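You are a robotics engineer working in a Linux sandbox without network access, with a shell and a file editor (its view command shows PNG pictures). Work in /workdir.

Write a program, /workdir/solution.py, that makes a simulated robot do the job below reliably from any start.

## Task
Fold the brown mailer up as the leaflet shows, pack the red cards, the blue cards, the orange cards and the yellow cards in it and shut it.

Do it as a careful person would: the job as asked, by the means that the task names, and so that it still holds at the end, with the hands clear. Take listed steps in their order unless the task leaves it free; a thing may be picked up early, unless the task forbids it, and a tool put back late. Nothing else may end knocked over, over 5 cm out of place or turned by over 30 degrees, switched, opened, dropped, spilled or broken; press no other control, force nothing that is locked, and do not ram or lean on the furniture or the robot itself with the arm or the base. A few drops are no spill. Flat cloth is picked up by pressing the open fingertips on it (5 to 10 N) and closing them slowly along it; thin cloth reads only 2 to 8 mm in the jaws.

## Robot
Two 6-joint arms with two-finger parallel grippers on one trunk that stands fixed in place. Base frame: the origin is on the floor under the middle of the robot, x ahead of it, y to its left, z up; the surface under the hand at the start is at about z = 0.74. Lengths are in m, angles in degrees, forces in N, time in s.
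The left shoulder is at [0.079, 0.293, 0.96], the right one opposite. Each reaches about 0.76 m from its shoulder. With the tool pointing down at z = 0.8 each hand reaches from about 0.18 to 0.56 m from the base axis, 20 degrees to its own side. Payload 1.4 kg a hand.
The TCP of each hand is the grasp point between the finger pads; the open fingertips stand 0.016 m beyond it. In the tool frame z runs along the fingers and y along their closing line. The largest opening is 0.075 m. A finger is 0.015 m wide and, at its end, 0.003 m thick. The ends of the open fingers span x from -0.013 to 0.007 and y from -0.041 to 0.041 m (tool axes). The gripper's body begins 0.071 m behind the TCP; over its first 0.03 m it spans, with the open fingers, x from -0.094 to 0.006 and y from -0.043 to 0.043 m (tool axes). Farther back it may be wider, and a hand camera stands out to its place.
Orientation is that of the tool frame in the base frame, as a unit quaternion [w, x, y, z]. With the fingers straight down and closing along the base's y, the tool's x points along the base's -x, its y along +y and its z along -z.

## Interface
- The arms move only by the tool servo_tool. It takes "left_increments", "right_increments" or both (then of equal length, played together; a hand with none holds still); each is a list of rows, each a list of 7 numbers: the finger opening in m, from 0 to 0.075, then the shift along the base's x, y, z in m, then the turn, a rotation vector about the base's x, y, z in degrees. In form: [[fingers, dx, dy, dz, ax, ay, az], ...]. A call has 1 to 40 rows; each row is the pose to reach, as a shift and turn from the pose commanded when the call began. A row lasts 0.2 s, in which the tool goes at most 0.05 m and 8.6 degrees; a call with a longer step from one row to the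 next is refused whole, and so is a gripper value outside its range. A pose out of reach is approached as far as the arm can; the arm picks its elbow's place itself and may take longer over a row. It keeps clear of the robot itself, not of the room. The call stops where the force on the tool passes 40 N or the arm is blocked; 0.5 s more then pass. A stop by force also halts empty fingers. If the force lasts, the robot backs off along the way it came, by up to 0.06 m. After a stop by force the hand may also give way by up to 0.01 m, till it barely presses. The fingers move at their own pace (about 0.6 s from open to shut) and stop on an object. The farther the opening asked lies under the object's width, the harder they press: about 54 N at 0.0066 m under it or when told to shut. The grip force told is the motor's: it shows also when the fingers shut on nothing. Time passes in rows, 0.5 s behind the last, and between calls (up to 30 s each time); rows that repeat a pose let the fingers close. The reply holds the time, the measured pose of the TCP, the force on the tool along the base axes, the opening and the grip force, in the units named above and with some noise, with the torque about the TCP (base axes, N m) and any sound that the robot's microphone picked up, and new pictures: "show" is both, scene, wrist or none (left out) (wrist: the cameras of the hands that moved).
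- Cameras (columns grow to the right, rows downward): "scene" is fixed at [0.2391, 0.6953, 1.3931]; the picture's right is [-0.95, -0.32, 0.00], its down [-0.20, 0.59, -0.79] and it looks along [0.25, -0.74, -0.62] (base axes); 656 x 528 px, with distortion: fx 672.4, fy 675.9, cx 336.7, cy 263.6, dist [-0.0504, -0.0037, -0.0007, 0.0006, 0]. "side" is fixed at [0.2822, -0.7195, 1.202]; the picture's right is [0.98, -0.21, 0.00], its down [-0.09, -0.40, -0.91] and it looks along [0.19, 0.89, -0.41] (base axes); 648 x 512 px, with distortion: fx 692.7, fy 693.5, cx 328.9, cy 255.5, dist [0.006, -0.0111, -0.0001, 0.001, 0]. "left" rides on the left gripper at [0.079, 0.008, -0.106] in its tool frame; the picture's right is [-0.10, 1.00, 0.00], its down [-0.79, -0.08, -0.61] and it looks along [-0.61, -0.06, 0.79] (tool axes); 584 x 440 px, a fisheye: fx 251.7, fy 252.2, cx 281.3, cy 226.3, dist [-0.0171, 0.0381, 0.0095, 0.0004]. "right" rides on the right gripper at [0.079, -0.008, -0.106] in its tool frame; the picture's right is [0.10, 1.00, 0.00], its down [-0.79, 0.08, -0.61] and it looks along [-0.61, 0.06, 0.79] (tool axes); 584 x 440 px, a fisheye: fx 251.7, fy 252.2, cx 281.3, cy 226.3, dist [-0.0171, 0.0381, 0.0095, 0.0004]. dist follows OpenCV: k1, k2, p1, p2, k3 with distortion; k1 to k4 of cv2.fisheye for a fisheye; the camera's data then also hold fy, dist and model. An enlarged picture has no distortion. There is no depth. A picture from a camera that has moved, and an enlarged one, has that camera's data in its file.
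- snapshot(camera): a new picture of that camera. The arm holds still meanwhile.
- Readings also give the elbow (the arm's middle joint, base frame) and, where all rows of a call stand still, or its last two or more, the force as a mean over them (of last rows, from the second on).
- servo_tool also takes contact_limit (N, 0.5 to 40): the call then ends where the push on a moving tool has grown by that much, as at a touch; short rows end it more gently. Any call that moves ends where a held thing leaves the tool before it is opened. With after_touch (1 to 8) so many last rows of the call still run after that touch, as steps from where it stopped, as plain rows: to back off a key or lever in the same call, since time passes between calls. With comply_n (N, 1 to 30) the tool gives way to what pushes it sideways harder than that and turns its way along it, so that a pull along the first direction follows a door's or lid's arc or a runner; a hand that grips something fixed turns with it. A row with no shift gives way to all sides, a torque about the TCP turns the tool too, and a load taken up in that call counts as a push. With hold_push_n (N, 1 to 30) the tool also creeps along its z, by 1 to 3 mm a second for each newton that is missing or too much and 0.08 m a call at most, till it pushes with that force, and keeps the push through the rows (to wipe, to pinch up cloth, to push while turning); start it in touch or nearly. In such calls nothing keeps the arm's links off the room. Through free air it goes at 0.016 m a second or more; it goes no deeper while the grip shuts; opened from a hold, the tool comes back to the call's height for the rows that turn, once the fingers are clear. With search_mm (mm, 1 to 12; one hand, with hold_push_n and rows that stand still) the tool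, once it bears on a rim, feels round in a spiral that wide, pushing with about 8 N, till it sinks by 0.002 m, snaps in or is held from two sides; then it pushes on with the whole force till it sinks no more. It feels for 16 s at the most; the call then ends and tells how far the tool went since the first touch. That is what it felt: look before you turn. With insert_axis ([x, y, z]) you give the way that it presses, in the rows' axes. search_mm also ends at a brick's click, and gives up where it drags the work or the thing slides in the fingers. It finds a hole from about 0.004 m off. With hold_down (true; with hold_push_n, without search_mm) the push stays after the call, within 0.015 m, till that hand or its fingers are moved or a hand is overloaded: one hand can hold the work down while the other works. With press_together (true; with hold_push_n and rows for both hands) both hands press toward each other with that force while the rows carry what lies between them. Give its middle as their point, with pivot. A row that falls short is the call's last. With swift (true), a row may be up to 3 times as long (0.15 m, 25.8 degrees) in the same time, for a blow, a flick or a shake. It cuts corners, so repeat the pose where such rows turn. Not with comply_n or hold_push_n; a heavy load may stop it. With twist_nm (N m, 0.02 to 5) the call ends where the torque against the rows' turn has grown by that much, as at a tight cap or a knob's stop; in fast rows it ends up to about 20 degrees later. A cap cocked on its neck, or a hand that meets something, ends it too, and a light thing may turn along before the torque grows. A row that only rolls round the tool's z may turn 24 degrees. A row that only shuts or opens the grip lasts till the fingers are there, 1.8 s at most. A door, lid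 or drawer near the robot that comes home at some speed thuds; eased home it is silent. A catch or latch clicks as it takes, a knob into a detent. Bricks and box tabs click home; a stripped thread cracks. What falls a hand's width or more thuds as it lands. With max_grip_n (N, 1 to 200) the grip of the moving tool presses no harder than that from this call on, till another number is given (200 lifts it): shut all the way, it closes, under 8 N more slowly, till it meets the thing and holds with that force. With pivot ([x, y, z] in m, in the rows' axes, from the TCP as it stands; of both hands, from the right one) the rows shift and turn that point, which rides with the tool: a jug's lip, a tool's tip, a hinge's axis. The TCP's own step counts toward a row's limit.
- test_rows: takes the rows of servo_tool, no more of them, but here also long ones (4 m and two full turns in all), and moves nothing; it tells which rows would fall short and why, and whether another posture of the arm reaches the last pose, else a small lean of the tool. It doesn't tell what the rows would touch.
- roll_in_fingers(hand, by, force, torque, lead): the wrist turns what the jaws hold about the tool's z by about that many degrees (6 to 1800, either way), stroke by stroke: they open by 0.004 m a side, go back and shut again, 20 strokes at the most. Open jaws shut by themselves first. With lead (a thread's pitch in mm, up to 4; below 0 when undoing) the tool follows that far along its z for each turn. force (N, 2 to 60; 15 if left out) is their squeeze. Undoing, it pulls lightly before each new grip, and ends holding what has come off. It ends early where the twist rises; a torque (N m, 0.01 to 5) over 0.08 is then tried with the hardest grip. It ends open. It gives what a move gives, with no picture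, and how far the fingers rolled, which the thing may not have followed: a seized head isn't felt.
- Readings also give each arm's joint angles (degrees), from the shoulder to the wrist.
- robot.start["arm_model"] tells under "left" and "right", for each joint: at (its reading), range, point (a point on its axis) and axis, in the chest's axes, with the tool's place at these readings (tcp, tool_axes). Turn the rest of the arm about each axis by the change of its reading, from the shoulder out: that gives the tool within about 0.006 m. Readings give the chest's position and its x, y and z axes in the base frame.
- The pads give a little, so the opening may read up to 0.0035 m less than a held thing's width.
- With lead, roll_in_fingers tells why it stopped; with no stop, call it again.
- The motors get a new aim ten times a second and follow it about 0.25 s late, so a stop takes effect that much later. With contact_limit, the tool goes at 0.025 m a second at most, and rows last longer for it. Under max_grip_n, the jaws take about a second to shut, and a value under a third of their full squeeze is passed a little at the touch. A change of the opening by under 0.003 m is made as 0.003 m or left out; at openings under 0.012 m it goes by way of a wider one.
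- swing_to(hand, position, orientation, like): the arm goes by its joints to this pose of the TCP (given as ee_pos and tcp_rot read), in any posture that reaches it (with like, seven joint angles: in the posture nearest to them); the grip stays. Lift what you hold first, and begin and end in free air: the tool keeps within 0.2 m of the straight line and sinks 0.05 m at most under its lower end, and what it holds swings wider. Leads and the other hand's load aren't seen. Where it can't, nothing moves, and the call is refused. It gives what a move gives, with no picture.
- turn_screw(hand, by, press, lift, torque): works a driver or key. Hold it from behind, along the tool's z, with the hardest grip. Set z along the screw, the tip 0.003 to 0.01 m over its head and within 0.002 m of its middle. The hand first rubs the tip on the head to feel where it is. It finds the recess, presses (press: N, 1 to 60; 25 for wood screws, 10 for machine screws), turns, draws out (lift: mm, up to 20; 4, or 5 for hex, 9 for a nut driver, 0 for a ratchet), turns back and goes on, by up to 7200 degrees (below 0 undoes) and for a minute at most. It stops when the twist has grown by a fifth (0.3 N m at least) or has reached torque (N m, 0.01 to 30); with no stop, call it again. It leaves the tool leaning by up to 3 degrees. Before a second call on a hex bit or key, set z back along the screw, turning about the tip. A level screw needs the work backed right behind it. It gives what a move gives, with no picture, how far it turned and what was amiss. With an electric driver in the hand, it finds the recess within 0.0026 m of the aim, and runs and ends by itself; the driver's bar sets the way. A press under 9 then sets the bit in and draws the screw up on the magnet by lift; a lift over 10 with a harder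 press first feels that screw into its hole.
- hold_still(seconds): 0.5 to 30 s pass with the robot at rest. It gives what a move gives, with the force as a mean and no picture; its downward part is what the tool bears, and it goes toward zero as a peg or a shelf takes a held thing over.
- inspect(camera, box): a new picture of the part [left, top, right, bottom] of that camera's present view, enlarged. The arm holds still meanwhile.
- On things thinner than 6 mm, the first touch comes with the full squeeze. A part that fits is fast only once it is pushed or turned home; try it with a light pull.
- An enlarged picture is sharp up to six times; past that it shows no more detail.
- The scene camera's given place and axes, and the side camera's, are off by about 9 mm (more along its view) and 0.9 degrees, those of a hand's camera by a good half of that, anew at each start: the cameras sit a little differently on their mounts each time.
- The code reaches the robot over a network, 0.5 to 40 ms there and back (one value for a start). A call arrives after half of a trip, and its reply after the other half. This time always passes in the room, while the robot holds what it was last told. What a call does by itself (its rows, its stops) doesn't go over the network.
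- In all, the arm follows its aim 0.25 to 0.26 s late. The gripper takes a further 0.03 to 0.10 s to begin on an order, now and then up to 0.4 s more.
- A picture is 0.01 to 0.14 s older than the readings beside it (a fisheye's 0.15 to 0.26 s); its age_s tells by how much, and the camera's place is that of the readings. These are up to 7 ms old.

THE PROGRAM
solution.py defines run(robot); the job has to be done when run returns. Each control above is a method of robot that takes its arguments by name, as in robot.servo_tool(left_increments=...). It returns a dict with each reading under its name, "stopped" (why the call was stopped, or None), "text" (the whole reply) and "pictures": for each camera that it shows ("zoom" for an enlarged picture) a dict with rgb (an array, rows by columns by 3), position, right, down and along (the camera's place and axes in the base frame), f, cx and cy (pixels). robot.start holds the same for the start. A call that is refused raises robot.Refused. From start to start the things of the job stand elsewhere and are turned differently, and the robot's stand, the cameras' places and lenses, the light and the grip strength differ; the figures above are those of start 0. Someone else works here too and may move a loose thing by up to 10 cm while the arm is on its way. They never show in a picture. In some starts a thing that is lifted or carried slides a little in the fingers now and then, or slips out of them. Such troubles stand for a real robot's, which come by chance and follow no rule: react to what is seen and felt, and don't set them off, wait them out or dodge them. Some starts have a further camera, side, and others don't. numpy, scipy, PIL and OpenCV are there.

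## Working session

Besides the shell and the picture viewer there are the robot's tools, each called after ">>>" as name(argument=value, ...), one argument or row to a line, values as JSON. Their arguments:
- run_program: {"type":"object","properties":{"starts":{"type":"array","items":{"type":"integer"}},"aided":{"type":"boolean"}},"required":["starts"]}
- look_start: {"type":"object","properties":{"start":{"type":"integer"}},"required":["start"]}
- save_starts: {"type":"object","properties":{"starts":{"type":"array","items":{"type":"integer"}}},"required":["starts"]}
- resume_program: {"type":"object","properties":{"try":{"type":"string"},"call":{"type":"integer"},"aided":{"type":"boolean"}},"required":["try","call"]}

Start 0 reads:
t: 0.0
left_ee_pos: [0.3571, 0.1673, 0.9513]
left_tcp_rot: [-0.002, -0.001, 1.0, -0.001]
left_wrist_force: [0.1, 0.0, -0.4]
left_ft_torque: [0.0, -0.01, 0.02]
left_grip_width: 0.075
left_finger_force: 0.0
left_joint angles: [21.2, 21.1, 0.0, 86.1, 73.0, 89.8, 21.2]
left_elbow: [0.1671, 0.258, 1.206]
right_ee_pos: [0.3116, -0.1164, 0.9514]
right_tcp_rot: [-0.002, 0.0, 1.0, 0.001]
right_wrist_force: [-0.1, 0.0, 0.7]
right_ft_torque: [0.04, 0.05, 0.01]
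right_grip_width: 0.075
right_finger_force: 0.0
right_joint angles: [31.7, 17.0, 0.0, 91.5, 71.6, 89.8, 31.7]
right_elbow: [0.143, -0.2489, 1.2119]
chest position: [-0.0, -0.0001, 0.96]
chest axes: [[1.0, 0.0, 0.0], [0.0, 1.0, 0.0], [0.0, 0.0, 1.0]]
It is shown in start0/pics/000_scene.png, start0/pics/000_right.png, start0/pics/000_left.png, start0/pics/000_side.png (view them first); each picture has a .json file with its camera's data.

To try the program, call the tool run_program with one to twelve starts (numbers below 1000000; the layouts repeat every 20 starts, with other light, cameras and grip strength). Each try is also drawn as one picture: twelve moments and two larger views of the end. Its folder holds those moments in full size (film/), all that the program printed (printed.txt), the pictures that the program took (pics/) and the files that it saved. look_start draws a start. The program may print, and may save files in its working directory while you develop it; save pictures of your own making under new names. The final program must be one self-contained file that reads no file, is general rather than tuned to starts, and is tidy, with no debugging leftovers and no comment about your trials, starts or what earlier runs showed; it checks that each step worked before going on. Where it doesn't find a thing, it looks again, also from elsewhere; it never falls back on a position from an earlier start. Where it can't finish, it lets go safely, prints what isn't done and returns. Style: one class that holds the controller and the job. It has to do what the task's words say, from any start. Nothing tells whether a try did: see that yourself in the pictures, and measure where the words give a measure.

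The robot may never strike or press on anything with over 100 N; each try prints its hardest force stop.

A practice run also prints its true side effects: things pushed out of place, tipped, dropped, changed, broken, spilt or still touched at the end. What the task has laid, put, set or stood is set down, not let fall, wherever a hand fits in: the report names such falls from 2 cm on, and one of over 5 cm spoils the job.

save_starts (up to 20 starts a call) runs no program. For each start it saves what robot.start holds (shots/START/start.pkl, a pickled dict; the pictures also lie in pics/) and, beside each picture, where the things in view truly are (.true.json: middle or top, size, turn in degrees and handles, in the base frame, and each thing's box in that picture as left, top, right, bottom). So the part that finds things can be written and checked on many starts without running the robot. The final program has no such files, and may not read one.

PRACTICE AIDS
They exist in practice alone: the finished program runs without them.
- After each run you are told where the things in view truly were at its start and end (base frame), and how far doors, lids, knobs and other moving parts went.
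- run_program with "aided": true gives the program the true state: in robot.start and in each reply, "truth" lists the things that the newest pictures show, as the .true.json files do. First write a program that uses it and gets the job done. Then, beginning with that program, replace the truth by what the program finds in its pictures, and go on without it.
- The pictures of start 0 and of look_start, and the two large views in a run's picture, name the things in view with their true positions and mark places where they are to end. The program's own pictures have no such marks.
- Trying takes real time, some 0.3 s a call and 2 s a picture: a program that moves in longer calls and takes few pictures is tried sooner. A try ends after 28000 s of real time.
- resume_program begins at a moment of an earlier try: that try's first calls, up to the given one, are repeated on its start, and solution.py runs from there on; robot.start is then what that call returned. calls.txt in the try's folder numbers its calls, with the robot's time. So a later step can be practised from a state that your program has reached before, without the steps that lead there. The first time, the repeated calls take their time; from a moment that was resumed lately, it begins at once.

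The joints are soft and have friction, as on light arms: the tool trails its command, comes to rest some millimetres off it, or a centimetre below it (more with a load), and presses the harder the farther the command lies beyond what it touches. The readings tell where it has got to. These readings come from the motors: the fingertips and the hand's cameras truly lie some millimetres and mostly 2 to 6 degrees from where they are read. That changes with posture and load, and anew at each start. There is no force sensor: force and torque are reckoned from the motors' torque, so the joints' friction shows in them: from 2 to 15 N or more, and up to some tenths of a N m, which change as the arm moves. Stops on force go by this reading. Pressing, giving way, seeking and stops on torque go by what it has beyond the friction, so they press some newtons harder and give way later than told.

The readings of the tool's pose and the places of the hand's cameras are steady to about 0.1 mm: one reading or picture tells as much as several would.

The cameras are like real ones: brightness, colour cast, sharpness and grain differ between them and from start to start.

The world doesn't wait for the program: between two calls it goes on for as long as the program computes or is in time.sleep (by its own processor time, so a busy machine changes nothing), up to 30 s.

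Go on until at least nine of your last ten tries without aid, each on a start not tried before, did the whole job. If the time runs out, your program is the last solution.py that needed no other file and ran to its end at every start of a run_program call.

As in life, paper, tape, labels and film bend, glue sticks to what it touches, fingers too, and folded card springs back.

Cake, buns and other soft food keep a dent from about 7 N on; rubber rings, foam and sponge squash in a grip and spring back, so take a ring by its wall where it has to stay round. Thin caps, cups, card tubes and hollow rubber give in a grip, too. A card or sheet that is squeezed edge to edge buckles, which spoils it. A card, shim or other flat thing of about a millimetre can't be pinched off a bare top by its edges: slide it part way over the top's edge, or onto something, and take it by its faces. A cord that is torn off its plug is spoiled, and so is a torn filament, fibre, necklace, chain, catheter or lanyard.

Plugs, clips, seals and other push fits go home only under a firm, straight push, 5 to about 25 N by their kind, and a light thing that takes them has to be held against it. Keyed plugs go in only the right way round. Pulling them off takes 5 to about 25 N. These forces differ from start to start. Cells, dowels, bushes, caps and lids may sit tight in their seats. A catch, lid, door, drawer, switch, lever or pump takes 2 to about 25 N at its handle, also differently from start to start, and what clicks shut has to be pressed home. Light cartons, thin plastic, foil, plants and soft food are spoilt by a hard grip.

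```bash
cd /workdir && ls -laR . | head -60 && nproc && free -g && python3 -c "import numpy, scipy, cv2, PIL; print(numpy.__version__, scipy.__version__, cv2.__version__, PIL.__version__)"; for f in start0/pics/*.json; do echo $f; cat $f; echo; done
```

```text
.:
total 16
drwxr-xr-x  4 agent agent 4096 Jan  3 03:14 .
drwxr-xr-x 22 root  root  4096 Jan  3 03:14 ..
drwxr-xr-x  2 agent agent 4096 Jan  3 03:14 pics
drwxr-xr-x  3 agent agent 4096 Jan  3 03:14 start0

./pics:
total 8
drwxr-xr-x 2 agent agent 4096 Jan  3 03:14 .
drwxr-xr-x 4 agent agent 4096 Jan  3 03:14 ..

./start0:
total 12
drwxr-xr-x 3 agent agent 4096 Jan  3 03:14 .
drwxr-xr-x 4 agent agent 4096 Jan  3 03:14 ..
drwxr-xr-x 2 agent agent 4096 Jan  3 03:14 pics

./start0/pics:
total 1672
drwxr-xr-x 2 agent agent   4096 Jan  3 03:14 .
drwxr-xr-x 3 agent agent   4096 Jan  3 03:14 ..
-rw-r--r-- 1 agent agent    275 Jan  1  1970 000_left.json
-rw-r--r-- 1 agent agent 392407 Jan  1  1970 000_left.png
-rw-r--r-- 1 agent agent    273 Jan  1  1970 000_right.json
-rw-r--r-- 1 agent agent 374160 Jan  1  1970 000_right.png
-rw-r--r-- 1 agent agent    279 Jan  1  1970 000_scene.json
-rw-r--r-- 1 agent agent 443864 Jan  1  1970 000_scene.png
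-rw-r--r-- 1 agent agent    275 Jan  1  1970 000_side.json
-rw-r--r-- 1 agent agent 470510 Jan  1  1970 000_side.png
2
               total        used        free      shared  buff/cache   available
Mem:               3           0           3           0           0           3
Swap:              0           0           0
2.3.5 1.16.1 4.12.0 12.3.0
start0/pics/000_left.json
{"position": [0.2786, 0.1751, 1.0593], "right": [0.0965, 0.9954, -0.0015], "down": [0.7884, -0.0756, 0.6105], "along": [0.6075, -0.0602, -0.792], "f": 251.7, "cx": 281.3, "cy": 226.3, "fy": 252.2, "dist": [-0.0171, 0.0381, 0.0095, 0.0004], "model": "fisheye", "age_s": 0.195}
start0/pics/000_right.json
{"position": [0.2324, -0.1249, 1.0574], "right": [-0.0971, 0.9953, 0.003], "down": [0.7881, 0.0751, 0.611], "along": [0.6078, 0.0617, -0.7917], "f": 251.7, "cx": 281.3, "cy": 226.3, "fy": 252.2, "dist": [-0.0171, 0.0381, 0.0095, 0.0004], "model": "fisheye", "age_s": 0.248}
start0/pics/000_scene.json
{"position": [0.2391, 0.6953, 1.3931], "right": [-0.9469, -0.3214, 0.0], "down": [-0.1991, 0.5864, -0.7852], "along": [0.2524, -0.7435, -0.6193], "f": 672.4, "cx": 336.7, "cy": 263.6, "fy": 675.9, "dist": [-0.0504, -0.0037, -0.0007, 0.0006, 0], "model": "radial", "age_s": 0.115}
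start0/pics/000_side.json
{"position": [0.2822, -0.7195, 1.202], "right": [0.9781, -0.2082, 0.0], "down": [-0.0855, -0.4017, -0.9118], "along": [0.1898, 0.8918, -0.4107], "f": 692.7, "cx": 328.9, "cy": 255.5, "fy": 693.5, "dist": [0.006, -0.0111, -0.0001, 0.001, 0], "model": "radial", "age_s": 0.116}
```

View /workdir/start0/pics/000_scene.png

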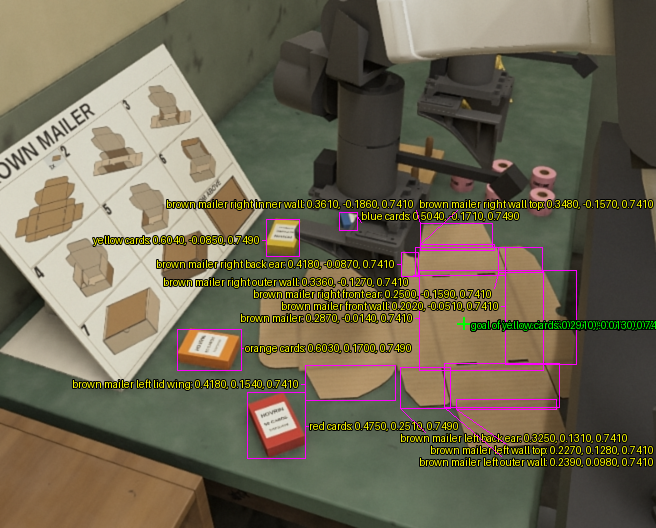

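View /workdir/start0/pics/000_side.png

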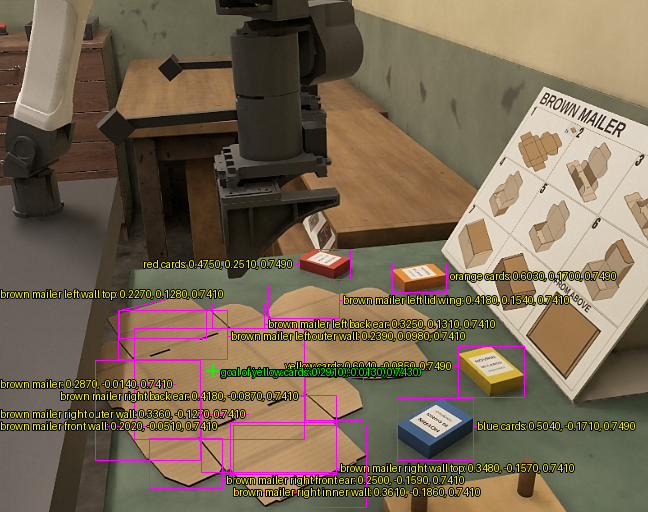

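View /workdir/start0/pics/000_left.png

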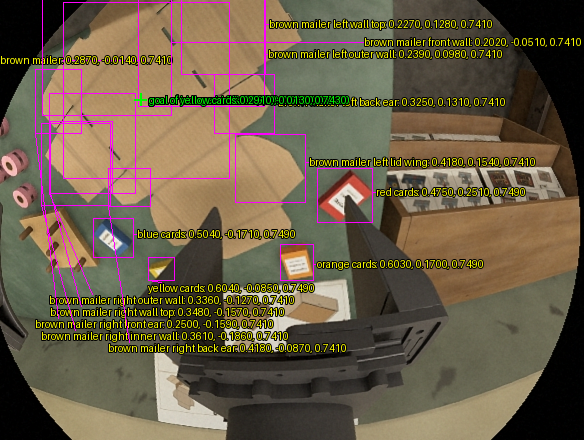

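View /workdir/start0/pics/000_right.png

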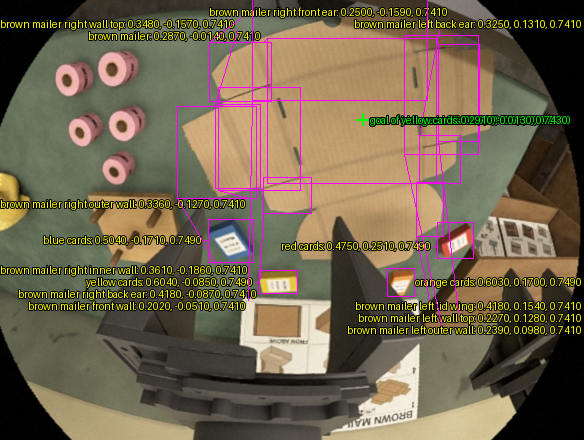

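>>> save_starts(
  starts=[0,1,2,3,4,5,6,7,8,9,10,11,12,13,14,15,16,17,18,19],
)

```text
shots/0: start.pkl, pics/000_scene.true.json, pics/000_right.true.json, pics/000_left.true.json, pics/000_side.true.json
shots/1: start.pkl, pics/000_scene.true.json, pics/000_right.true.json, pics/000_left.true.json, pics/000_side.true.json
shots/2: start.pkl, pics/000_scene.true.json, pics/000_right.true.json, pics/000_left.true.json, pics/000_side.true.json
shots/3: start.pkl, pics/000_scene.true.json, pics/000_right.true.json, pics/000_left.true.json, pics/000_side.true.json
shots/4: start.pkl, pics/000_scene.true.json, pics/000_right.true.json, pics/000_left.true.json, pics/000_side.true.json
shots/5: start.pkl, pics/000_scene.true.json, pics/000_right.true.json, pics/000_left.true.json, pics/000_side.true.json
shots/6: start.pkl, pics/000_scene.true.json, pics/000_right.true.json, pics/000_left.true.json, pics/000_side.true.json
shots/7: start.pkl, pics/000_scene.true.json, pics/000_right.true.json, pics/000_left.true.json, pics/000_side.true.json
shots/8: start.pkl, pics/000_scene.true.json, pics/000_right.true.json, pics/000_left.true.json, pics/000_side.true.json
shots/9: start.pkl, pics/000_scene.true.json, pics/000_right.true.json, pics/000_left.true.json, pics/000_side.true.json
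shots/10: start.pkl, pics/000_scene.true.json, pics/000_right.true.json, pics/000_left.true.json, pics/000_side.true.json
shots/11: start.pkl, pics/000_scene.true.json, pics/000_right.true.json, pics/000_left.true.json, pics/000_side.true.json
shots/12: start.pkl, pics/000_scene.true.json, pics/000_right.true.json, pics/000_left.true.json, pics/000_side.true.json
shots/13: start.pkl, pics/000_scene.true.json, pics/000_right.true.json, pics/000_left.true.json, pics/000_side.true.json
shots/14: start.pkl, pics/000_scene.true.json, pics/000_right.true.json, pics/000_left.true.json, pics/000_side.true.json
shots/15: start.pkl, pics/000_scene.true.json, pics/000_right.true.json, pics/000_left.true.json, pics/000_side.true.json
shots/16: start.pkl, pics/000_scene.true.json, pics/000_right.true.json, pics/000_left.true.json, pics/000_side.true.json
shots/17: start.pkl, pics/000_scene.true.json, pics/000_right.true.json, pics/000_left.true.json, pics/000_side.true.json
shots/18: start.pkl, pics/000_scene.true.json, pics/000_right.true.json, pics/000_left.true.json, pics/000_side.true.json
shots/19: start.pkl, pics/000_scene.true.json, pics/000_right.true.json, pics/000_left.true.json, pics/000_side.true.json
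```

```bash
cd /workdir && ls -la shots/0 shots/0/pics; python3 -c "
import json
d=json.load(open('shots/0/pics/000_scene.true.json'))
print(type(d))
for x in (d if isinstance(d,list) else d.items()): print(x)
"; python3 -c "
import pickle
d=pickle.load(open('/workdir/shots/0/start.pkl','rb'))
for k,v in d.items():
    if k!='pictures': print(k, v)
for k,v in d['pictures'].items(): print(k, {a:(b if a!='rgb' else b.shape) for a,b in v.items()})
"
```

```text
shots/0:
total 3512
drwxr-xr-x  3 agent agent    4096 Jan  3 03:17 .
drwxr-xr-x 22 agent agent    4096 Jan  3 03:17 ..
drwxr-xr-x  2 agent agent    4096 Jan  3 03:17 pics
-rw-r--r--  1 agent agent 3581665 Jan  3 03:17 start.pkl

shots/0/pics:
total 1640
drwxr-xr-x 2 agent agent   4096 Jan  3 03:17 .
drwxr-xr-x 3 agent agent   4096 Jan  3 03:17 ..
-rw-r--r-- 1 agent agent    275 Jan  1  1970 000_left.json
-rw-r--r-- 1 agent agent 381731 Jan  1  1970 000_left.png
-rw-r--r-- 1 agent agent   3357 Jan  1  1970 000_left.true.json
-rw-r--r-- 1 agent agent    273 Jan  1  1970 000_right.json
-rw-r--r-- 1 agent agent 360730 Jan  1  1970 000_right.png
-rw-r--r-- 1 agent agent   3365 Jan  1  1970 000_right.true.json
-rw-r--r-- 1 agent agent    279 Jan  1  1970 000_scene.json
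-rw-r--r-- 1 agent agent 426579 Jan  1  1970 000_scene.png
-rw-r--r-- 1 agent agent   3371 Jan  1  1970 000_scene.true.json
-rw-r--r-- 1 agent agent    275 Jan  1  1970 000_side.json
-rw-r--r-- 1 agent agent 457762 Jan  1  1970 000_side.png
-rw-r--r-- 1 agent agent   3370 Jan  1  1970 000_side.true.json
<class 'dict'>
('time_s', 0.0)
('things', [{'name': 'brown mailer', 'centre': [0.287, -0.014, 0.741], 'size': [0.186, 0.128, 0.003], 'yaw': -67.0, 'tilt': 0, 'foot_top_z': [0.74, 0.743], 'box': [419, 270, 543, 370]}, {'name': 'red cards', 'centre': [0.475, 0.251, 0.749], 'size': [0.045, 0.068, 0.018], 'yaw': -137.0, 'tilt': 0, 'foot_top_z': [0.74, 0.758], 'box': [247, 392, 305, 458]}, {'name': 'brown mailer inside', 'top': [0.291, -0.013, 0.743], 'size': [0.142, 0.101], 'yaw': -67.0}, {'name': 'blue cards', 'centre': [0.504, -0.171, 0.749], 'size': [0.045, 0.068, 0.018], 'yaw': 118.0, 'tilt': 0, 'foot_top_z': [0.74, 0.758], 'box': [339, 212, 357, 230]}, {'name': 'orange cards', 'centre': [0.603, 0.17, 0.749], 'size': [0.045, 0.068, 0.018], 'yaw': -82.0, 'tilt': 0, 'foot_top_z': [0.74, 0.758], 'box': [177, 329, 241, 370]}, {'name': 'yellow cards', 'centre': [0.604, -0.085, 0.749], 'size': [0.045, 0.068, 0.018], 'yaw': 10.0, 'tilt': 0, 'foot_top_z': [0.74, 0.758], 'box': [266, 219, 299, 256]}, {'name': 'brown mailer right outer wall', 'centre': [0.336, -0.127, 0.741], 'moves': 'turns', 'axis': [-0.92, -0.39, 0.0], 'pivot': [0.324, -0.1, 0.741], 'now': 0.0, 'shut_open': [90.0, 0.0], 'box': [415, 247, 505, 275]}, {'name': 'brown mailer left back ear', 'centre': [0.325, 0.131, 0.741], 'handles': [[0.313, 0.151, 0.741]], 'moves': 'turns', 'axis': [0.92, 0.39, 0.0], 'pivot': [0.338, 0.105, 0.741], 'now': 0.0, 'shut_open': [90.0, 0.0], 'box': [400, 367, 450, 408]}, {'name': 'brown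 mailer right wall top', 'centre': [0.348, -0.157, 0.741], 'moves': 'turns', 'axis': [-0.92, -0.39, 0.0], 'pivot': [0.347, -0.153, 0.741], 'now': 0.0, 'shut_open': [90.0, 0.0], 'box': [420, 244, 494, 250]}, {'name': 'brown mailer left lid wing', 'centre': [0.418, 0.154, 0.741], 'handles': [[0.423, 0.177, 0.741]], 'moves': 'turns', 'axis': [0.92, 0.39, 0.0], 'pivot': [0.423, 0.133, 0.741], 'now': 0.0, 'shut_open': [90.0, 0.0], 'box': [305, 365, 395, 400]}, {'name': 'brown mailer right front ear', 'centre': [0.25, -0.159, 0.741], 'handles': [[0.262, -0.179, 0.741]], 'moves': 'turns', 'axis': [-0.92, -0.39, 0.0], 'pivot': [0.236, -0.134, 0.741], 'now': -0.0, 'shut_open': [90.0, 0.0], 'box': [498, 247, 542, 272]}, {'name': 'brown mailer right inner wall', 'centre': [0.361, -0.186, 0.741], 'handles': [[0.369, -0.205, 0.741]], 'moves': 'turns', 'axis': [-0.92, -0.39, 0.0], 'pivot': [0.349, -0.16, 0.741], 'now': 0.0, 'shut_open': [90.0, 0.0], 'box': [420, 223, 492, 247]}, {'name': 'brown mailer right back ear', 'centre': [0.418, -0.087, 0.741], 'handles': [[0.424, -0.11, 0.741]], 'moves': 'turns', 'axis': [-0.92, -0.39, 0.0], 'pivot': [0.409, -0.06, 0.741], 'now': 0.0, 'shut_open': [90.0, 0.0], 'box': [401, 252, 418, 276]}, {'name': 'brown mailer front wall', 'centre': [0.202, -0.051, 0.741], 'moves': 'turns', 'axis': [-0.39, 0.92, 0.0], 'pivot': [0.229, -0.039, 0.741], 'now': 0.0, 'shut_open': [90.0, 0.0], 'box': [505, 270, 576, 364]}, {'name': 'brown mailer left wall top', 'centre': [0.227, 0.128, 0.741], 'moves': 'turns', 'axis': [0.92, 0.39, 0.0], 'pivot': [0.228, 0.125, 0.741], 'now': 0.0, 'shut_open': [90.0, 0.0], 'box': [456, 399, 556, 409]}, {'name': 'brown mailer left outer wall', 'centre': [0.239, 0.098, 0.741], 'moves': 'turns', 'axis': [0.92, 0.39, 0.0], 'pivot': [0.251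, 0.072, 0.741], 'now': 0.0, 'shut_open': [90.0, 0.0], 'box': [444, 363, 559, 407]}])
stopped None
text t: 0.0
left_ee_pos: [0.3571, 0.1673, 0.9513]
left_tcp_rot: [-0.002, -0.001, 1.0, -0.001]
left_wrist_force: [0.1, 0.0, -0.4]
left_ft_torque: [0.0, -0.01, 0.02]
left_grip_width: 0.075
left_finger_force: 0.0
left_joint angles: [21.2, 21.1, 0.0, 86.1, 73.0, 89.8, 21.2]
left_elbow: [0.1671, 0.258, 1.206]
right_ee_pos: [0.3116, -0.1164, 0.9514]
right_tcp_rot: [-0.002, 0.0, 1.0, 0.001]
right_wrist_force: [-0.1, 0.0, 0.7]
right_ft_torque: [0.04, 0.05, 0.01]
right_grip_width: 0.075
right_finger_force: 0.0
right_joint angles: [31.7, 17.0, 0.0, 91.5, 71.6, 89.8, 31.7]
right_elbow: [0.143, -0.2489, 1.2119]
chest position: [-0.0, -0.0001, 0.96]
chest axes: [[1.0, 0.0, 0.0], [0.0, 1.0, 0.0], [0.0, 0.0, 1.0]]
t 0.0
left_ee_pos [0.3571, 0.1673, 0.9513]
left_tcp_rot [-0.002, -0.001, 1.0, -0.001]
left_wrist_force [0.1, 0.0, -0.4]
left_ft_torque [0.0, -0.01, 0.02]
left_grip_width 0.075
left_finger_force 0.0
left_joint angles [21.2, 21.1, 0.0, 86.1, 73.0, 89.8, 21.2]
left_elbow [0.1671, 0.258, 1.206]
right_ee_pos [0.3116, -0.1164, 0.9514]
right_tcp_rot [-0.002, 0.0, 1.0, 0.001]
right_wrist_force [-0.1, 0.0, 0.7]
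right_ft_torque [0.04, 0.05, 0.01]
right_grip_width 0.075
right_finger_force 0.0
right_joint angles [31.7, 17.0, 0.0, 91.5, 71.6, 89.8, 31.7]
right_elbow [0.143, -0.2489, 1.2119]
chest position [-0.0, -0.0001, 0.96]
chest axes [[1.0, 0.0, 0.0], [0.0, 1.0, 0.0], [0.0, 0.0, 1.0]]
arm_model {'left': {'at': [21.16, 21.08, 0.0, 86.08, 73.0, 89.82, 21.24], 'range': [[-148.0, 173.0], [-88.0, 118.0], [0.0, 0.0], [2.0, 175.0], [-88.0, 88.0], [2.0, 178.0], [-118.0, 118.0]], 'point': [[0.06, 0.3, -0.0409], [0.0786, 0.2928, 0.0], [0.0786, 0.2928, 0.0], [0.1672, 0.2585, 0.2463], [0.402, 0.1676, 0.2313], [0.4387, 0.1534, 0.1572], [0.4017, 0.1676, 0.122]], 'axis': [[0.0, 0.0, -1.0], [0.361, 0.9326, 0.0], [0.0, 0.0, 0.0], [0.361, 0.9326, 0.0], [0.361, 0.9326, 0.0], [0.9326, -0.361, -0.0029], [0.0039, 0.0018, 1.0]], 'slides': [False, False, False, False, False, False, False], 'tcp': [0.3572, 0.1673, -0.0088], 'tool_axes': [[-1.0, -0.0013, 0.0039], [-0.0013, 1.0, -0.0018], [-0.0039, -0.0018, -1.0]]}, 'right': {'at': [31.74, 17.02, 0.0, 91.46, 71.62, 89.78, 31.73], 'range': [[-148.0, 173.0], [-88.0, 118.0], [0.0, 0.0], [2.0, 175.0], [-88.0, 88.0], [2.0, 178.0], [-118.0, 118.0]], 'point': [[0.06, -0.3, -0.0409], [0.077, -0.2895, 0.0], [0.077, -0.2895, 0.0], [0.1427, -0.2488, 0.2524], [0.3565, -0.1165, 0.2317], [0.39, -0.0958, 0.1576], [0.3563, -0.1165, 0.1224]], 'axis': [[0.0, 0.0, 1.0], [-0.5261, 0.8504, 0.0], [0.0, 0.0, 0.0], [-0.5261, 0.8504, 0.0], [-0.5261, 0.8504, 0.0], [-0.8504, -0.5261, 0.0018], [-0.0036, 0.0023, -1.0]], 'slides': [False, False, False, False, False, False, False], 'tcp': [0.3118, -0.1163, -0.0085], 'tool_axes': [[-1.0, -0.0002, 0.0036], [-0.0002, 1.0, 0.0023], [-0.0036, 0.0023, -1.0]]}}
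scene {'position': array([0.2391, 0.6953, 1.3931]), 'right': array([-0.9469, -0.3214,  0.    ]), 'down': array([-0.1991,  0.5864, -0.7852]), 'along': array([ 0.2524, -0.7435, -0.6193]), 'f': 672.4, 'cx': 336.7, 'cy': 263.6, 'fy': 675.9, 'dist': array([-0.0504, -0.0037, -0.0007,  0.0006,  0.    ]), 'model': 'radial', 'age_s': 0.115, 'rgb': (528, 656, 3)}
right {'position': array([ 0.2324, -0.1249,  1.0574]), 'right': array([-0.0971,  0.9953,  0.003 ]), 'down': array([0.7881, 0.0751, 0.611 ]), 'along': array([ 0.6078,  0.0617, -0.7917]), 'f': 251.7, 'cx': 281.3, 'cy': 226.3, 'fy': 252.2, 'dist': array([-0.0171,  0.0381,  0.0095,  0.0004]), 'model': 'fisheye', 'age_s': 0.248, 'rgb': (440, 584, 3)}
left {'position': array([0.2786, 0.1751, 1.0593]), 'right': array([ 0.0965,  0.9954, -0.0015]), 'down': array([ 0.7884, -0.0756,  0.6105]), 'along': array([ 0.6075, -0.0602, -0.792 ]), 'f': 251.7, 'cx': 281.3, 'cy': 226.3, 'fy': 252.2, 'dist': array([-0.0171,  0.0381,  0.0095,  0.0004]), 'model': 'fisheye', 'age_s': 0.195, 'rgb': (440, 584, 3)}
side {'position': array([ 0.2822, -0.7195,  1.202 ]), 'right': array([ 0.9781, -0.2082,  0.    ]), 'down': array([-0.0855, -0.4017, -0.9118]), 'along': array([ 0.1898,  0.8918, -0.4107]), 'f': 692.7, 'cx': 328.9, 'cy': 255.5, 'fy': 693.5, 'dist': array([ 0.006 , -0.0111, -0.0001,  0.001 ,  0.    ]), 'model': 'radial', 'age_s': 0.116, 'rgb': (512, 648, 3)}
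```

View /workdir/shots/0/pics/000_scene.png

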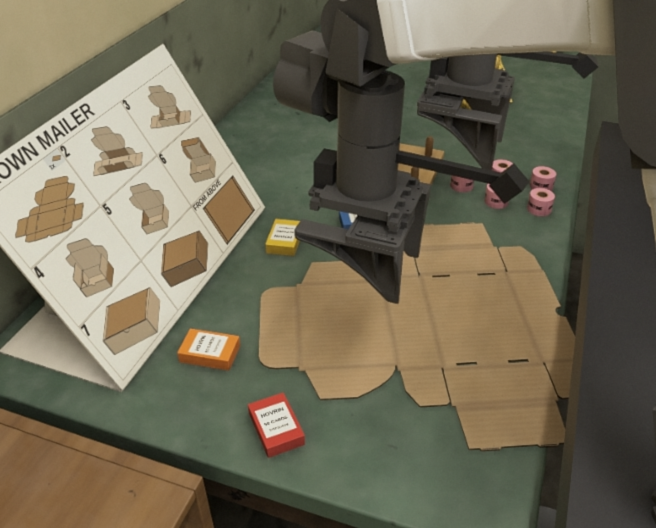

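```bash
cd /workdir && mkdir -p tmp && cat > tmp/mont.py <<'E'
import sys, cv2, numpy as np
def mont(files, cols, out, scale=1.0, labels=None):
    ims=[]
    for i,f in enumerate(files):
        im=cv2.imread(f) if isinstance(f,str) else f
        if im is None: im=np.zeros((100,100,3),np.uint8)
        if scale!=1: im=cv2.resize(im,None,fx=scale,fy=scale,interpolation=cv2.INTER_AREA)
        im=im.copy()
        if labels is not None: cv2.putText(im,str(labels[i]),(5,20),cv2.FONT_HERSHEY_SIMPLEX,0.6,(0,255,255),2)
        ims.append(im)
    h=max(i.shape[0] for i in ims); w=max(i.shape[1] for i in ims)
    rows=(len(ims)+cols-1)//cols
    M=np.zeros((rows*h,cols*w,3),np.uint8)
    for k,im in enumerate(ims):
        M[(k//cols)*h:(k//cols)*h+im.shape[0],(k%cols)*w:(k%cols)*w+im.shape[1]]=im
    cv2.imwrite(out,M)
if __name__=='__main__':
    mont(sys.argv[4:],int(sys.argv[2]),sys.argv[1],float(sys.argv[3]),[f.split('/')[-1][:-4] for f in sys.argv[4:]])
E
cd tmp && python3 -c "
from mont import mont
mont([f'../shots/{i}/pics/000_scene.png' for i in range(0,9)],3,'m1.png',0.8,list(range(0,9)))
mont([f'../shots/{i}/pics/000_scene.png' for i in range(9,20)],4,'m2.png',0.7,list(range(9,20)))
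"
cd .. ; python3 -c "
import json,glob,pickle
for s in range(20):
    th={}
    for f in glob.glob(f'shots/{s}/pics/*.true.json'):
        for t in json.load(open(f))['things']: th[t['name']]=t
    d=pickle.load(open(f'shots/{s}/start.pkl','rb'))
    print(s, list(d['pictures']), d['chest position'], d['pictures']['scene']['position'], d['left_ee_pos'], d['right_ee_pos'])
    for n,t in th.items():
        if 'moves' not in t: print('    ',n,t.get('centre',t.get('top')),t['size'],t['yaw'])
"
```

```text
0 ['scene', 'right', 'left', 'side'] [-0.0, -0.0001, 0.96] [0.2391 0.6953 1.3931] [0.3571, 0.1673, 0.9513] [0.3116, -0.1164, 0.9514]
     brown mailer [0.287, -0.014, 0.741] [0.186, 0.128, 0.003] -67.0
     red cards [0.475, 0.251, 0.749] [0.045, 0.068, 0.018] -137.0
     brown mailer inside [0.291, -0.013, 0.743] [0.142, 0.101] -67.0
     blue cards [0.504, -0.171, 0.749] [0.045, 0.068, 0.018] 118.0
     orange cards [0.603, 0.17, 0.749] [0.045, 0.068, 0.018] -82.0
     yellow cards [0.604, -0.085, 0.749] [0.045, 0.068, 0.018] 10.0
1 ['scene', 'right', 'left', 'side'] [-0.0002, 0.0001, 0.96] [ 0.1876 -0.6145  1.4885] [0.3584, 0.1665, 0.9513] [0.3079, -0.1292, 1.0103]
     brown mailer [0.238, -0.001, 0.741] [0.186, 0.128, 0.003] -107.0
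     red cards [0.454, 0.152, 0.749] [0.045, 0.068, 0.018] 26.0
     brown mailer inside [0.242, -0.002, 0.743] [0.142, 0.101] -107.0
     blue cards [0.455, -0.247, 0.749] [0.045, 0.068, 0.018] -8.0
     orange cards [0.562, 0.211, 0.749] [0.045, 0.068, 0.018] 115.0
     yellow cards [0.541, -0.224, 0.749] [0.045, 0.068, 0.018] 65.0
2 ['scene', 'right', 'left', 'side'] [-0.0, -0.0, 0.9599] [0.7094 0.6503 1.5784] [0.3495, 0.4902, 0.9522] [0.3574, -0.1679, 0.951]
     brown mailer [0.369, -0.036, 0.741] [0.186, 0.128, 0.003] -103.0
     red cards [0.499, 0.14, 0.749] [0.045, 0.068, 0.018] 0.0
     brown mailer inside [0.373, -0.036, 0.743] [0.142, 0.101] -103.0
     blue cards [0.459, -0.262, 0.749] [0.045, 0.068, 0.018] 19.0
     orange cards [0.571, 0.119, 0.749] [0.045, 0.068, 0.018] -159.0
     yellow cards [0.593, -0.269, 0.749] [0.045, 0.068, 0.018] 106.0
     pink ticket roll [0.356, -0.408, 0.755] [0.04, 0.04, 0.03] -40.0
3 ['scene', 'right', 'left', 'side'] [-0.0001, 0.0001, 0.9598] [ 0.5858 -1.0375  1.6482] [0.2839, 0.4297, 0.951] [0.233, -0.4921, 0.9834]
     brown mailer [0.303, -0.045, 0.741] [0.186, 0.128, 0.003] -98.0
     red cards [0.448, 0.149, 0.749] [0.045, 0.068, 0.018] -9.0
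     brown mailer inside [0.307, -0.046, 0.743] [0.142, 0.101] -98.0
     blue cards [0.426, -0.285, 0.749] [0.045, 0.068, 0.018] -38.0
     orange cards [0.575, 0.106, 0.749] [0.045, 0.068, 0.018] -124.0
     yellow cards [0.56, -0.302, 0.749] [0.045, 0.068, 0.018] 21.0
     pink ticket roll [0.372, -0.438, 0.755] [0.04, 0.04, 0.03] 10.0
     peg stand [0.497, -0.44, 0.767] [0.16, 0.15, 0.054] -90.0
4 ['scene', 'right', 'left', 'side'] [0.0002, 0.0001, 0.9599] [0.7127 0.4683 1.6393] [0.2766, 0.4428, 1.005] [0.3478, -0.1852, 0.951]
     brown mailer [0.323, -0.071, 0.741] [0.186, 0.128, 0.003] -75.0
     red cards [0.392, 0.205, 0.749] [0.045, 0.068, 0.018] 151.0
     brown mailer inside [0.326, -0.07, 0.743] [0.142, 0.101] -75.0
     blue cards [0.552, -0.226, 0.749] [0.045, 0.068, 0.018] -160.0
     orange cards [0.581, 0.177, 0.749] [0.045, 0.068, 0.018] 144.0
     yellow cards [0.477, -0.23, 0.749] [0.045, 0.068, 0.018] 0.0
     pink ticket roll [0.322, -0.388, 0.755] [0.04, 0.04, 0.03] 10.0
5 ['scene', 'right', 'left', 'side'] [-0.0002, 0.0, 0.9602] [ 0.6506 -0.6818  1.5207] [0.3257, 0.5246, 0.9511] [0.3271, -0.523, 0.9527]
     brown mailer [0.296, 0.005, 0.741] [0.186, 0.128, 0.003] -88.0
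     red cards [0.421, 0.218, 0.749] [0.045, 0.068, 0.018] 1.0
     brown mailer inside [0.3, 0.005, 0.743] [0.142, 0.101] -88.0
     blue cards [0.458, -0.214, 0.749] [0.045, 0.068, 0.018] -128.0
     orange cards [0.586, 0.201, 0.749] [0.045, 0.068, 0.018] 42.0
     yellow cards [0.581, -0.212, 0.749] [0.045, 0.068, 0.018] 127.0
     pink ticket roll [0.234, -0.36, 0.755] [0.04, 0.04, 0.03] -90.0
     peg stand [0.497, -0.39, 0.767] [0.16, 0.15, 0.054] -90.0
6 ['scene', 'right', 'left', 'side'] [0.0001, -0.0, 0.9601] [ 0.5935 -0.7659  1.924 ] [0.3002, 0.146, 0.9978] [0.34, -0.5094, 0.9515]
     brown mailer [0.275, 0.029, 0.741] [0.186, 0.128, 0.003] -93.0
     red cards [0.435, 0.255, 0.749] [0.045, 0.068, 0.018] -2.0
     brown mailer inside [0.279, 0.029, 0.743] [0.142, 0.101] -93.0
     blue cards [0.39, -0.21, 0.749] [0.045, 0.068, 0.018] 102.0
     orange cards [0.548, 0.232, 0.749] [0.045, 0.068, 0.018] -80.0
     yellow cards [0.532, -0.204, 0.749] [0.045, 0.068, 0.018] 90.0
     pink ticket roll [0.188, -0.383, 0.755] [0.04, 0.04, 0.03] -65.0
     peg stand [0.447, -0.34, 0.767] [0.16, 0.15, 0.054] -90.0
7 ['scene', 'right', 'left', 'side'] [0.0, 0.0002, 0.9601] [ 0.569  -0.6915  1.3359] [0.3573, 0.1601, 0.9496] [0.2879, -0.1674, 1.0063]
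     brown mailer [0.251, -0.001, 0.741] [0.186, 0.128, 0.003] -96.0
     red cards [0.397, 0.191, 0.749] [0.045, 0.068, 0.018] 131.0
     brown mailer inside [0.255, -0.002, 0.743] [0.142, 0.101] -96.0
     blue cards [0.539, -0.239, 0.749] [0.045, 0.068, 0.018] 11.0
     orange cards [0.536, 0.184, 0.749] [0.045, 0.068, 0.018] -150.0
     yellow cards [0.403, -0.216, 0.749] [0.045, 0.068, 0.018] -94.0
8 ['scene', 'right', 'left', 'side'] [0.0002, 0.0, 0.9599] [0.0455 0.8511 1.623 ] [0.3283, 0.2169, 0.9514] [0.2736, -0.4449, 1.0064]
     brown mailer [0.303, 0.028, 0.741] [0.186, 0.128, 0.003] -94.0
     red cards [0.372, 0.279, 0.749] [0.045, 0.068, 0.018] 81.0
     brown mailer inside [0.307, 0.028, 0.743] [0.142, 0.101] -94.0
     blue cards [0.43, -0.209, 0.749] [0.045, 0.068, 0.018] -3.0
     orange cards [0.527, 0.233, 0.749] [0.045, 0.068, 0.018] 88.0
     yellow cards [0.503, -0.177, 0.749] [0.045, 0.068, 0.018] -23.0
     pink ticket roll [0.256, -0.308, 0.755] [0.04, 0.04, 0.03] -40.0
9 ['scene', 'right', 'left', 'side'] [0.0, -0.0, 0.9599] [0.6149 0.6139 1.5638] [0.27, 0.4485, 0.993] [0.3078, -0.1228, 0.9726]
     brown mailer [0.263, -0.031, 0.741] [0.186, 0.128, 0.003] -76.0
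     red cards [0.623, 0.177, 0.749] [0.045, 0.068, 0.018] -34.0
     brown mailer inside [0.267, -0.03, 0.743] [0.142, 0.101] -76.0
     blue cards [0.399, -0.23, 0.749] [0.045, 0.068, 0.018] 0.0
     orange cards [0.44, 0.196, 0.749] [0.045, 0.068, 0.018] -88.0
     yellow cards [0.471, -0.219, 0.749] [0.045, 0.068, 0.018] -176.0
10 ['scene', 'right', 'left', 'side'] [-0.0001, 0.0001, 0.96] [ 0.5778 -0.6892  1.4291] [0.3203, 0.2303, 0.9737] [0.2947, -0.4173, 0.9487]
     brown mailer [0.265, 0.074, 0.741] [0.186, 0.128, 0.003] -88.0
     red cards [0.388, 0.308, 0.749] [0.045, 0.068, 0.018] -22.0
     brown mailer inside [0.269, 0.075, 0.743] [0.142, 0.101] -88.0
     blue cards [0.381, -0.149, 0.749] [0.045, 0.068, 0.018] -12.0
     orange cards [0.5, 0.298, 0.749] [0.045, 0.068, 0.018] 39.0
     yellow cards [0.553, -0.08, 0.749] [0.045, 0.068, 0.018] -168.0
     pink ticket roll [0.184, -0.26, 0.755] [0.04, 0.04, 0.03] -90.0
11 ['scene', 'right', 'left', 'side'] [0.0002, 0.0, 0.9599] [0.5462 0.7332 1.56  ] [0.2311, 0.4989, 1.0139] [0.2868, -0.4257, 1.0017]
     brown mailer [0.397, 0.07, 0.741] [0.186, 0.128, 0.003] -78.0
     red cards [0.483, 0.324, 0.749] [0.045, 0.068, 0.018] 120.0
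     brown mailer inside [0.401, 0.071, 0.743] [0.142, 0.101] -78.0
     blue cards [0.544, -0.142, 0.749] [0.045, 0.068, 0.018] -18.0
     orange cards [0.629, 0.314, 0.749] [0.045, 0.068, 0.018] -76.0
     yellow cards [0.688, -0.086, 0.749] [0.045, 0.068, 0.018] 73.0
     pink ticket roll [0.472, -0.288, 0.755] [0.04, 0.04, 0.03] 10.0
     peg stand [0.597, -0.29, 0.767] [0.16, 0.15, 0.054] -90.0
12 ['scene', 'right', 'left', 'side'] [0.0002, -0.0001, 0.96] [ 0.5763 -0.7269  1.4693] [0.3035, 0.5503, 0.9512] [0.2748, -0.4408, 0.9891]
     brown mailer [0.414, 0.023, 0.741] [0.186, 0.128, 0.003] -80.0
     red cards [0.701, 0.286, 0.749] [0.045, 0.068, 0.018] -153.0
     brown mailer inside [0.418, 0.024, 0.743] [0.142, 0.101] -80.0
     blue cards [0.578, -0.15, 0.749] [0.045, 0.068, 0.018] -139.0
     orange cards [0.571, 0.296, 0.749] [0.045, 0.068, 0.018] 47.0
     yellow cards [0.674, -0.137, 0.749] [0.045, 0.068, 0.018] 44.0
     pink ticket roll [0.472, -0.288, 0.755] [0.04, 0.04, 0.03] 10.0
     peg stand [0.597, -0.29, 0.767] [0.16, 0.15, 0.054] -90.0
13 ['scene', 'right', 'left', 'side'] [0.0001, 0.0, 0.96] [ 0.1798 -0.5721  1.6578] [0.2461, 0.4828, 0.9978] [0.3478, -0.4981, 0.9512]
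     brown mailer [0.257, 0.038, 0.741] [0.186, 0.128, 0.003] -88.0
     red cards [0.448, 0.262, 0.749] [0.045, 0.068, 0.018] 26.0
     brown mailer inside [0.261, 0.039, 0.743] [0.142, 0.101] -88.0
     blue cards [0.54, -0.14, 0.749] [0.045, 0.068, 0.018] -15.0
     orange cards [0.552, 0.206, 0.749] [0.045, 0.068, 0.018] 173.0
     yellow cards [0.422, -0.175, 0.749] [0.045, 0.068, 0.018] 21.0
     pink ticket roll [0.184, -0.31, 0.755] [0.04, 0.04, 0.03] -90.0
     peg stand [0.447, -0.34, 0.767] [0.16, 0.15, 0.054] -90.0
14 ['scene', 'right', 'left', 'side'] [-0.0001, 0.0001, 0.96] [0.7081 0.7362 1.4112] [0.2638, 0.4566, 1.0119] [0.3219, -0.5297, 0.9513]
     brown mailer [0.387, -0.012, 0.741] [0.186, 0.128, 0.003] -91.0
     red cards [0.493, 0.213, 0.749] [0.045, 0.068, 0.018] 0.0
     brown mailer inside [0.391, -0.012, 0.743] [0.142, 0.101] -91.0
     blue cards [0.595, -0.2, 0.749] [0.045, 0.068, 0.018] 2.0
     orange cards [0.585, 0.191, 0.749] [0.045, 0.068, 0.018] 10.0
     yellow cards [0.673, -0.243, 0.749] [0.045, 0.068, 0.018] -17.0
     pink ticket roll [0.356, -0.358, 0.755] [0.04, 0.04, 0.03] -40.0
     peg stand [0.547, -0.39, 0.767] [0.16, 0.15, 0.054] -90.0
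15 ['scene', 'right', 'left', 'side'] [-0.0003, 0.0001, 0.9601] [ 0.4913 -0.5689  1.577 ] [0.3259, 0.2979, 0.9843] [0.298, -0.4032, 0.986]
     brown mailer [0.242, 0.133, 0.741] [0.186, 0.128, 0.003] -92.0
     red cards [0.399, 0.29, 0.749] [0.045, 0.068, 0.018] 0.0
     brown mailer inside [0.246, 0.133, 0.743] [0.142, 0.101] -92.0
     blue cards [0.432, -0.103, 0.749] [0.045, 0.068, 0.018] 28.0
     orange cards [0.512, 0.303, 0.749] [0.045, 0.068, 0.018] 155.0
     yellow cards [0.576, -0.145, 0.749] [0.045, 0.068, 0.018] -7.0
     pink ticket roll [0.184, -0.26, 0.755] [0.04, 0.04, 0.03] -90.0
16 ['scene', 'right', 'left', 'side'] [-0.0001, -0.0001, 0.9601] [ 0.1098 -1.0473  1.5776] [0.3095, 0.1234, 0.9783] [0.3428, -0.1953, 0.973]
     brown mailer [0.299, -0.017, 0.741] [0.186, 0.128, 0.003] -74.0
     red cards [0.415, 0.184, 0.749] [0.045, 0.068, 0.018] 104.0
     brown mailer inside [0.303, -0.015, 0.743] [0.142, 0.101] -74.0
     blue cards [0.43, -0.307, 0.749] [0.045, 0.068, 0.018] -112.0
     orange cards [0.685, 0.132, 0.749] [0.045, 0.068, 0.018] 140.0
     yellow cards [0.593, -0.16, 0.749] [0.045, 0.068, 0.018] 129.0
17 ['scene', 'right', 'left', 'side'] [-0.0001, -0.0001, 0.9601] [ 0.2991 -0.6237  1.6431] [0.2938, 0.5603, 0.9508] [0.3531, -0.485, 0.9508]
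     brown mailer [0.419, 0.044, 0.741] [0.186, 0.128, 0.003] -65.0
     red cards [0.534, 0.314, 0.749] [0.045, 0.068, 0.018] -97.0
     brown mailer inside [0.422, 0.046, 0.743] [0.142, 0.101] -65.0
     blue cards [0.6, -0.123, 0.749] [0.045, 0.068, 0.018] -173.0
     orange cards [0.699, 0.31, 0.749] [0.045, 0.068, 0.018] 88.0
     yellow cards [0.72, -0.112, 0.749] [0.045, 0.068, 0.018] 175.0
     pink ticket roll [0.406, -0.258, 0.755] [0.04, 0.04, 0.03] -40.0
     peg stand [0.597, -0.29, 0.767] [0.16, 0.15, 0.054] -90.0
18 ['scene', 'right', 'left', 'side'] [0.0, 0.0001, 0.9601] [0.722  0.5391 1.5909] [0.3002, 0.3999, 0.9746] [0.3328, -0.2792, 0.9515]
     brown mailer [0.359, -0.143, 0.741] [0.186, 0.128, 0.003] -91.0
     red cards [0.512, 0.086, 0.749] [0.045, 0.068, 0.018] 16.0
     brown mailer inside [0.363, -0.143, 0.743] [0.142, 0.101] -91.0
     blue cards [0.488, -0.334, 0.749] [0.045, 0.068, 0.018] -45.0
     orange cards [0.655, 0.003, 0.749] [0.045, 0.068, 0.018] 72.0
     yellow cards [0.632, -0.323, 0.749] [0.045, 0.068, 0.018] 176.0
     pink ticket roll [0.284, -0.46, 0.755] [0.04, 0.04, 0.03] -90.0
19 ['scene', 'right', 'left', 'side'] [-0.0001, -0.0, 0.9601] [-0.0357 -0.826   1.5941] [0.2515, 0.4748, 1.0059] [0.2537, -0.0982, 1.0154]
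     brown mailer [0.326, 0.06, 0.741] [0.186, 0.128, 0.003] -113.0
     red cards [0.569, 0.189, 0.749] [0.045, 0.068, 0.018] -108.0
     brown mailer inside [0.33, 0.059, 0.743] [0.142, 0.101] -113.0
     blue cards [0.342, -0.214, 0.749] [0.045, 0.068, 0.018] -77.0
     orange cards [0.704, 0.225, 0.749] [0.045, 0.068, 0.018] -75.0
     yellow cards [0.568, -0.185, 0.749] [0.045, 0.068, 0.018] -153.0
     pink ticket roll [0.306, -0.308, 0.755] [0.04, 0.04, 0.03] -40.0
```

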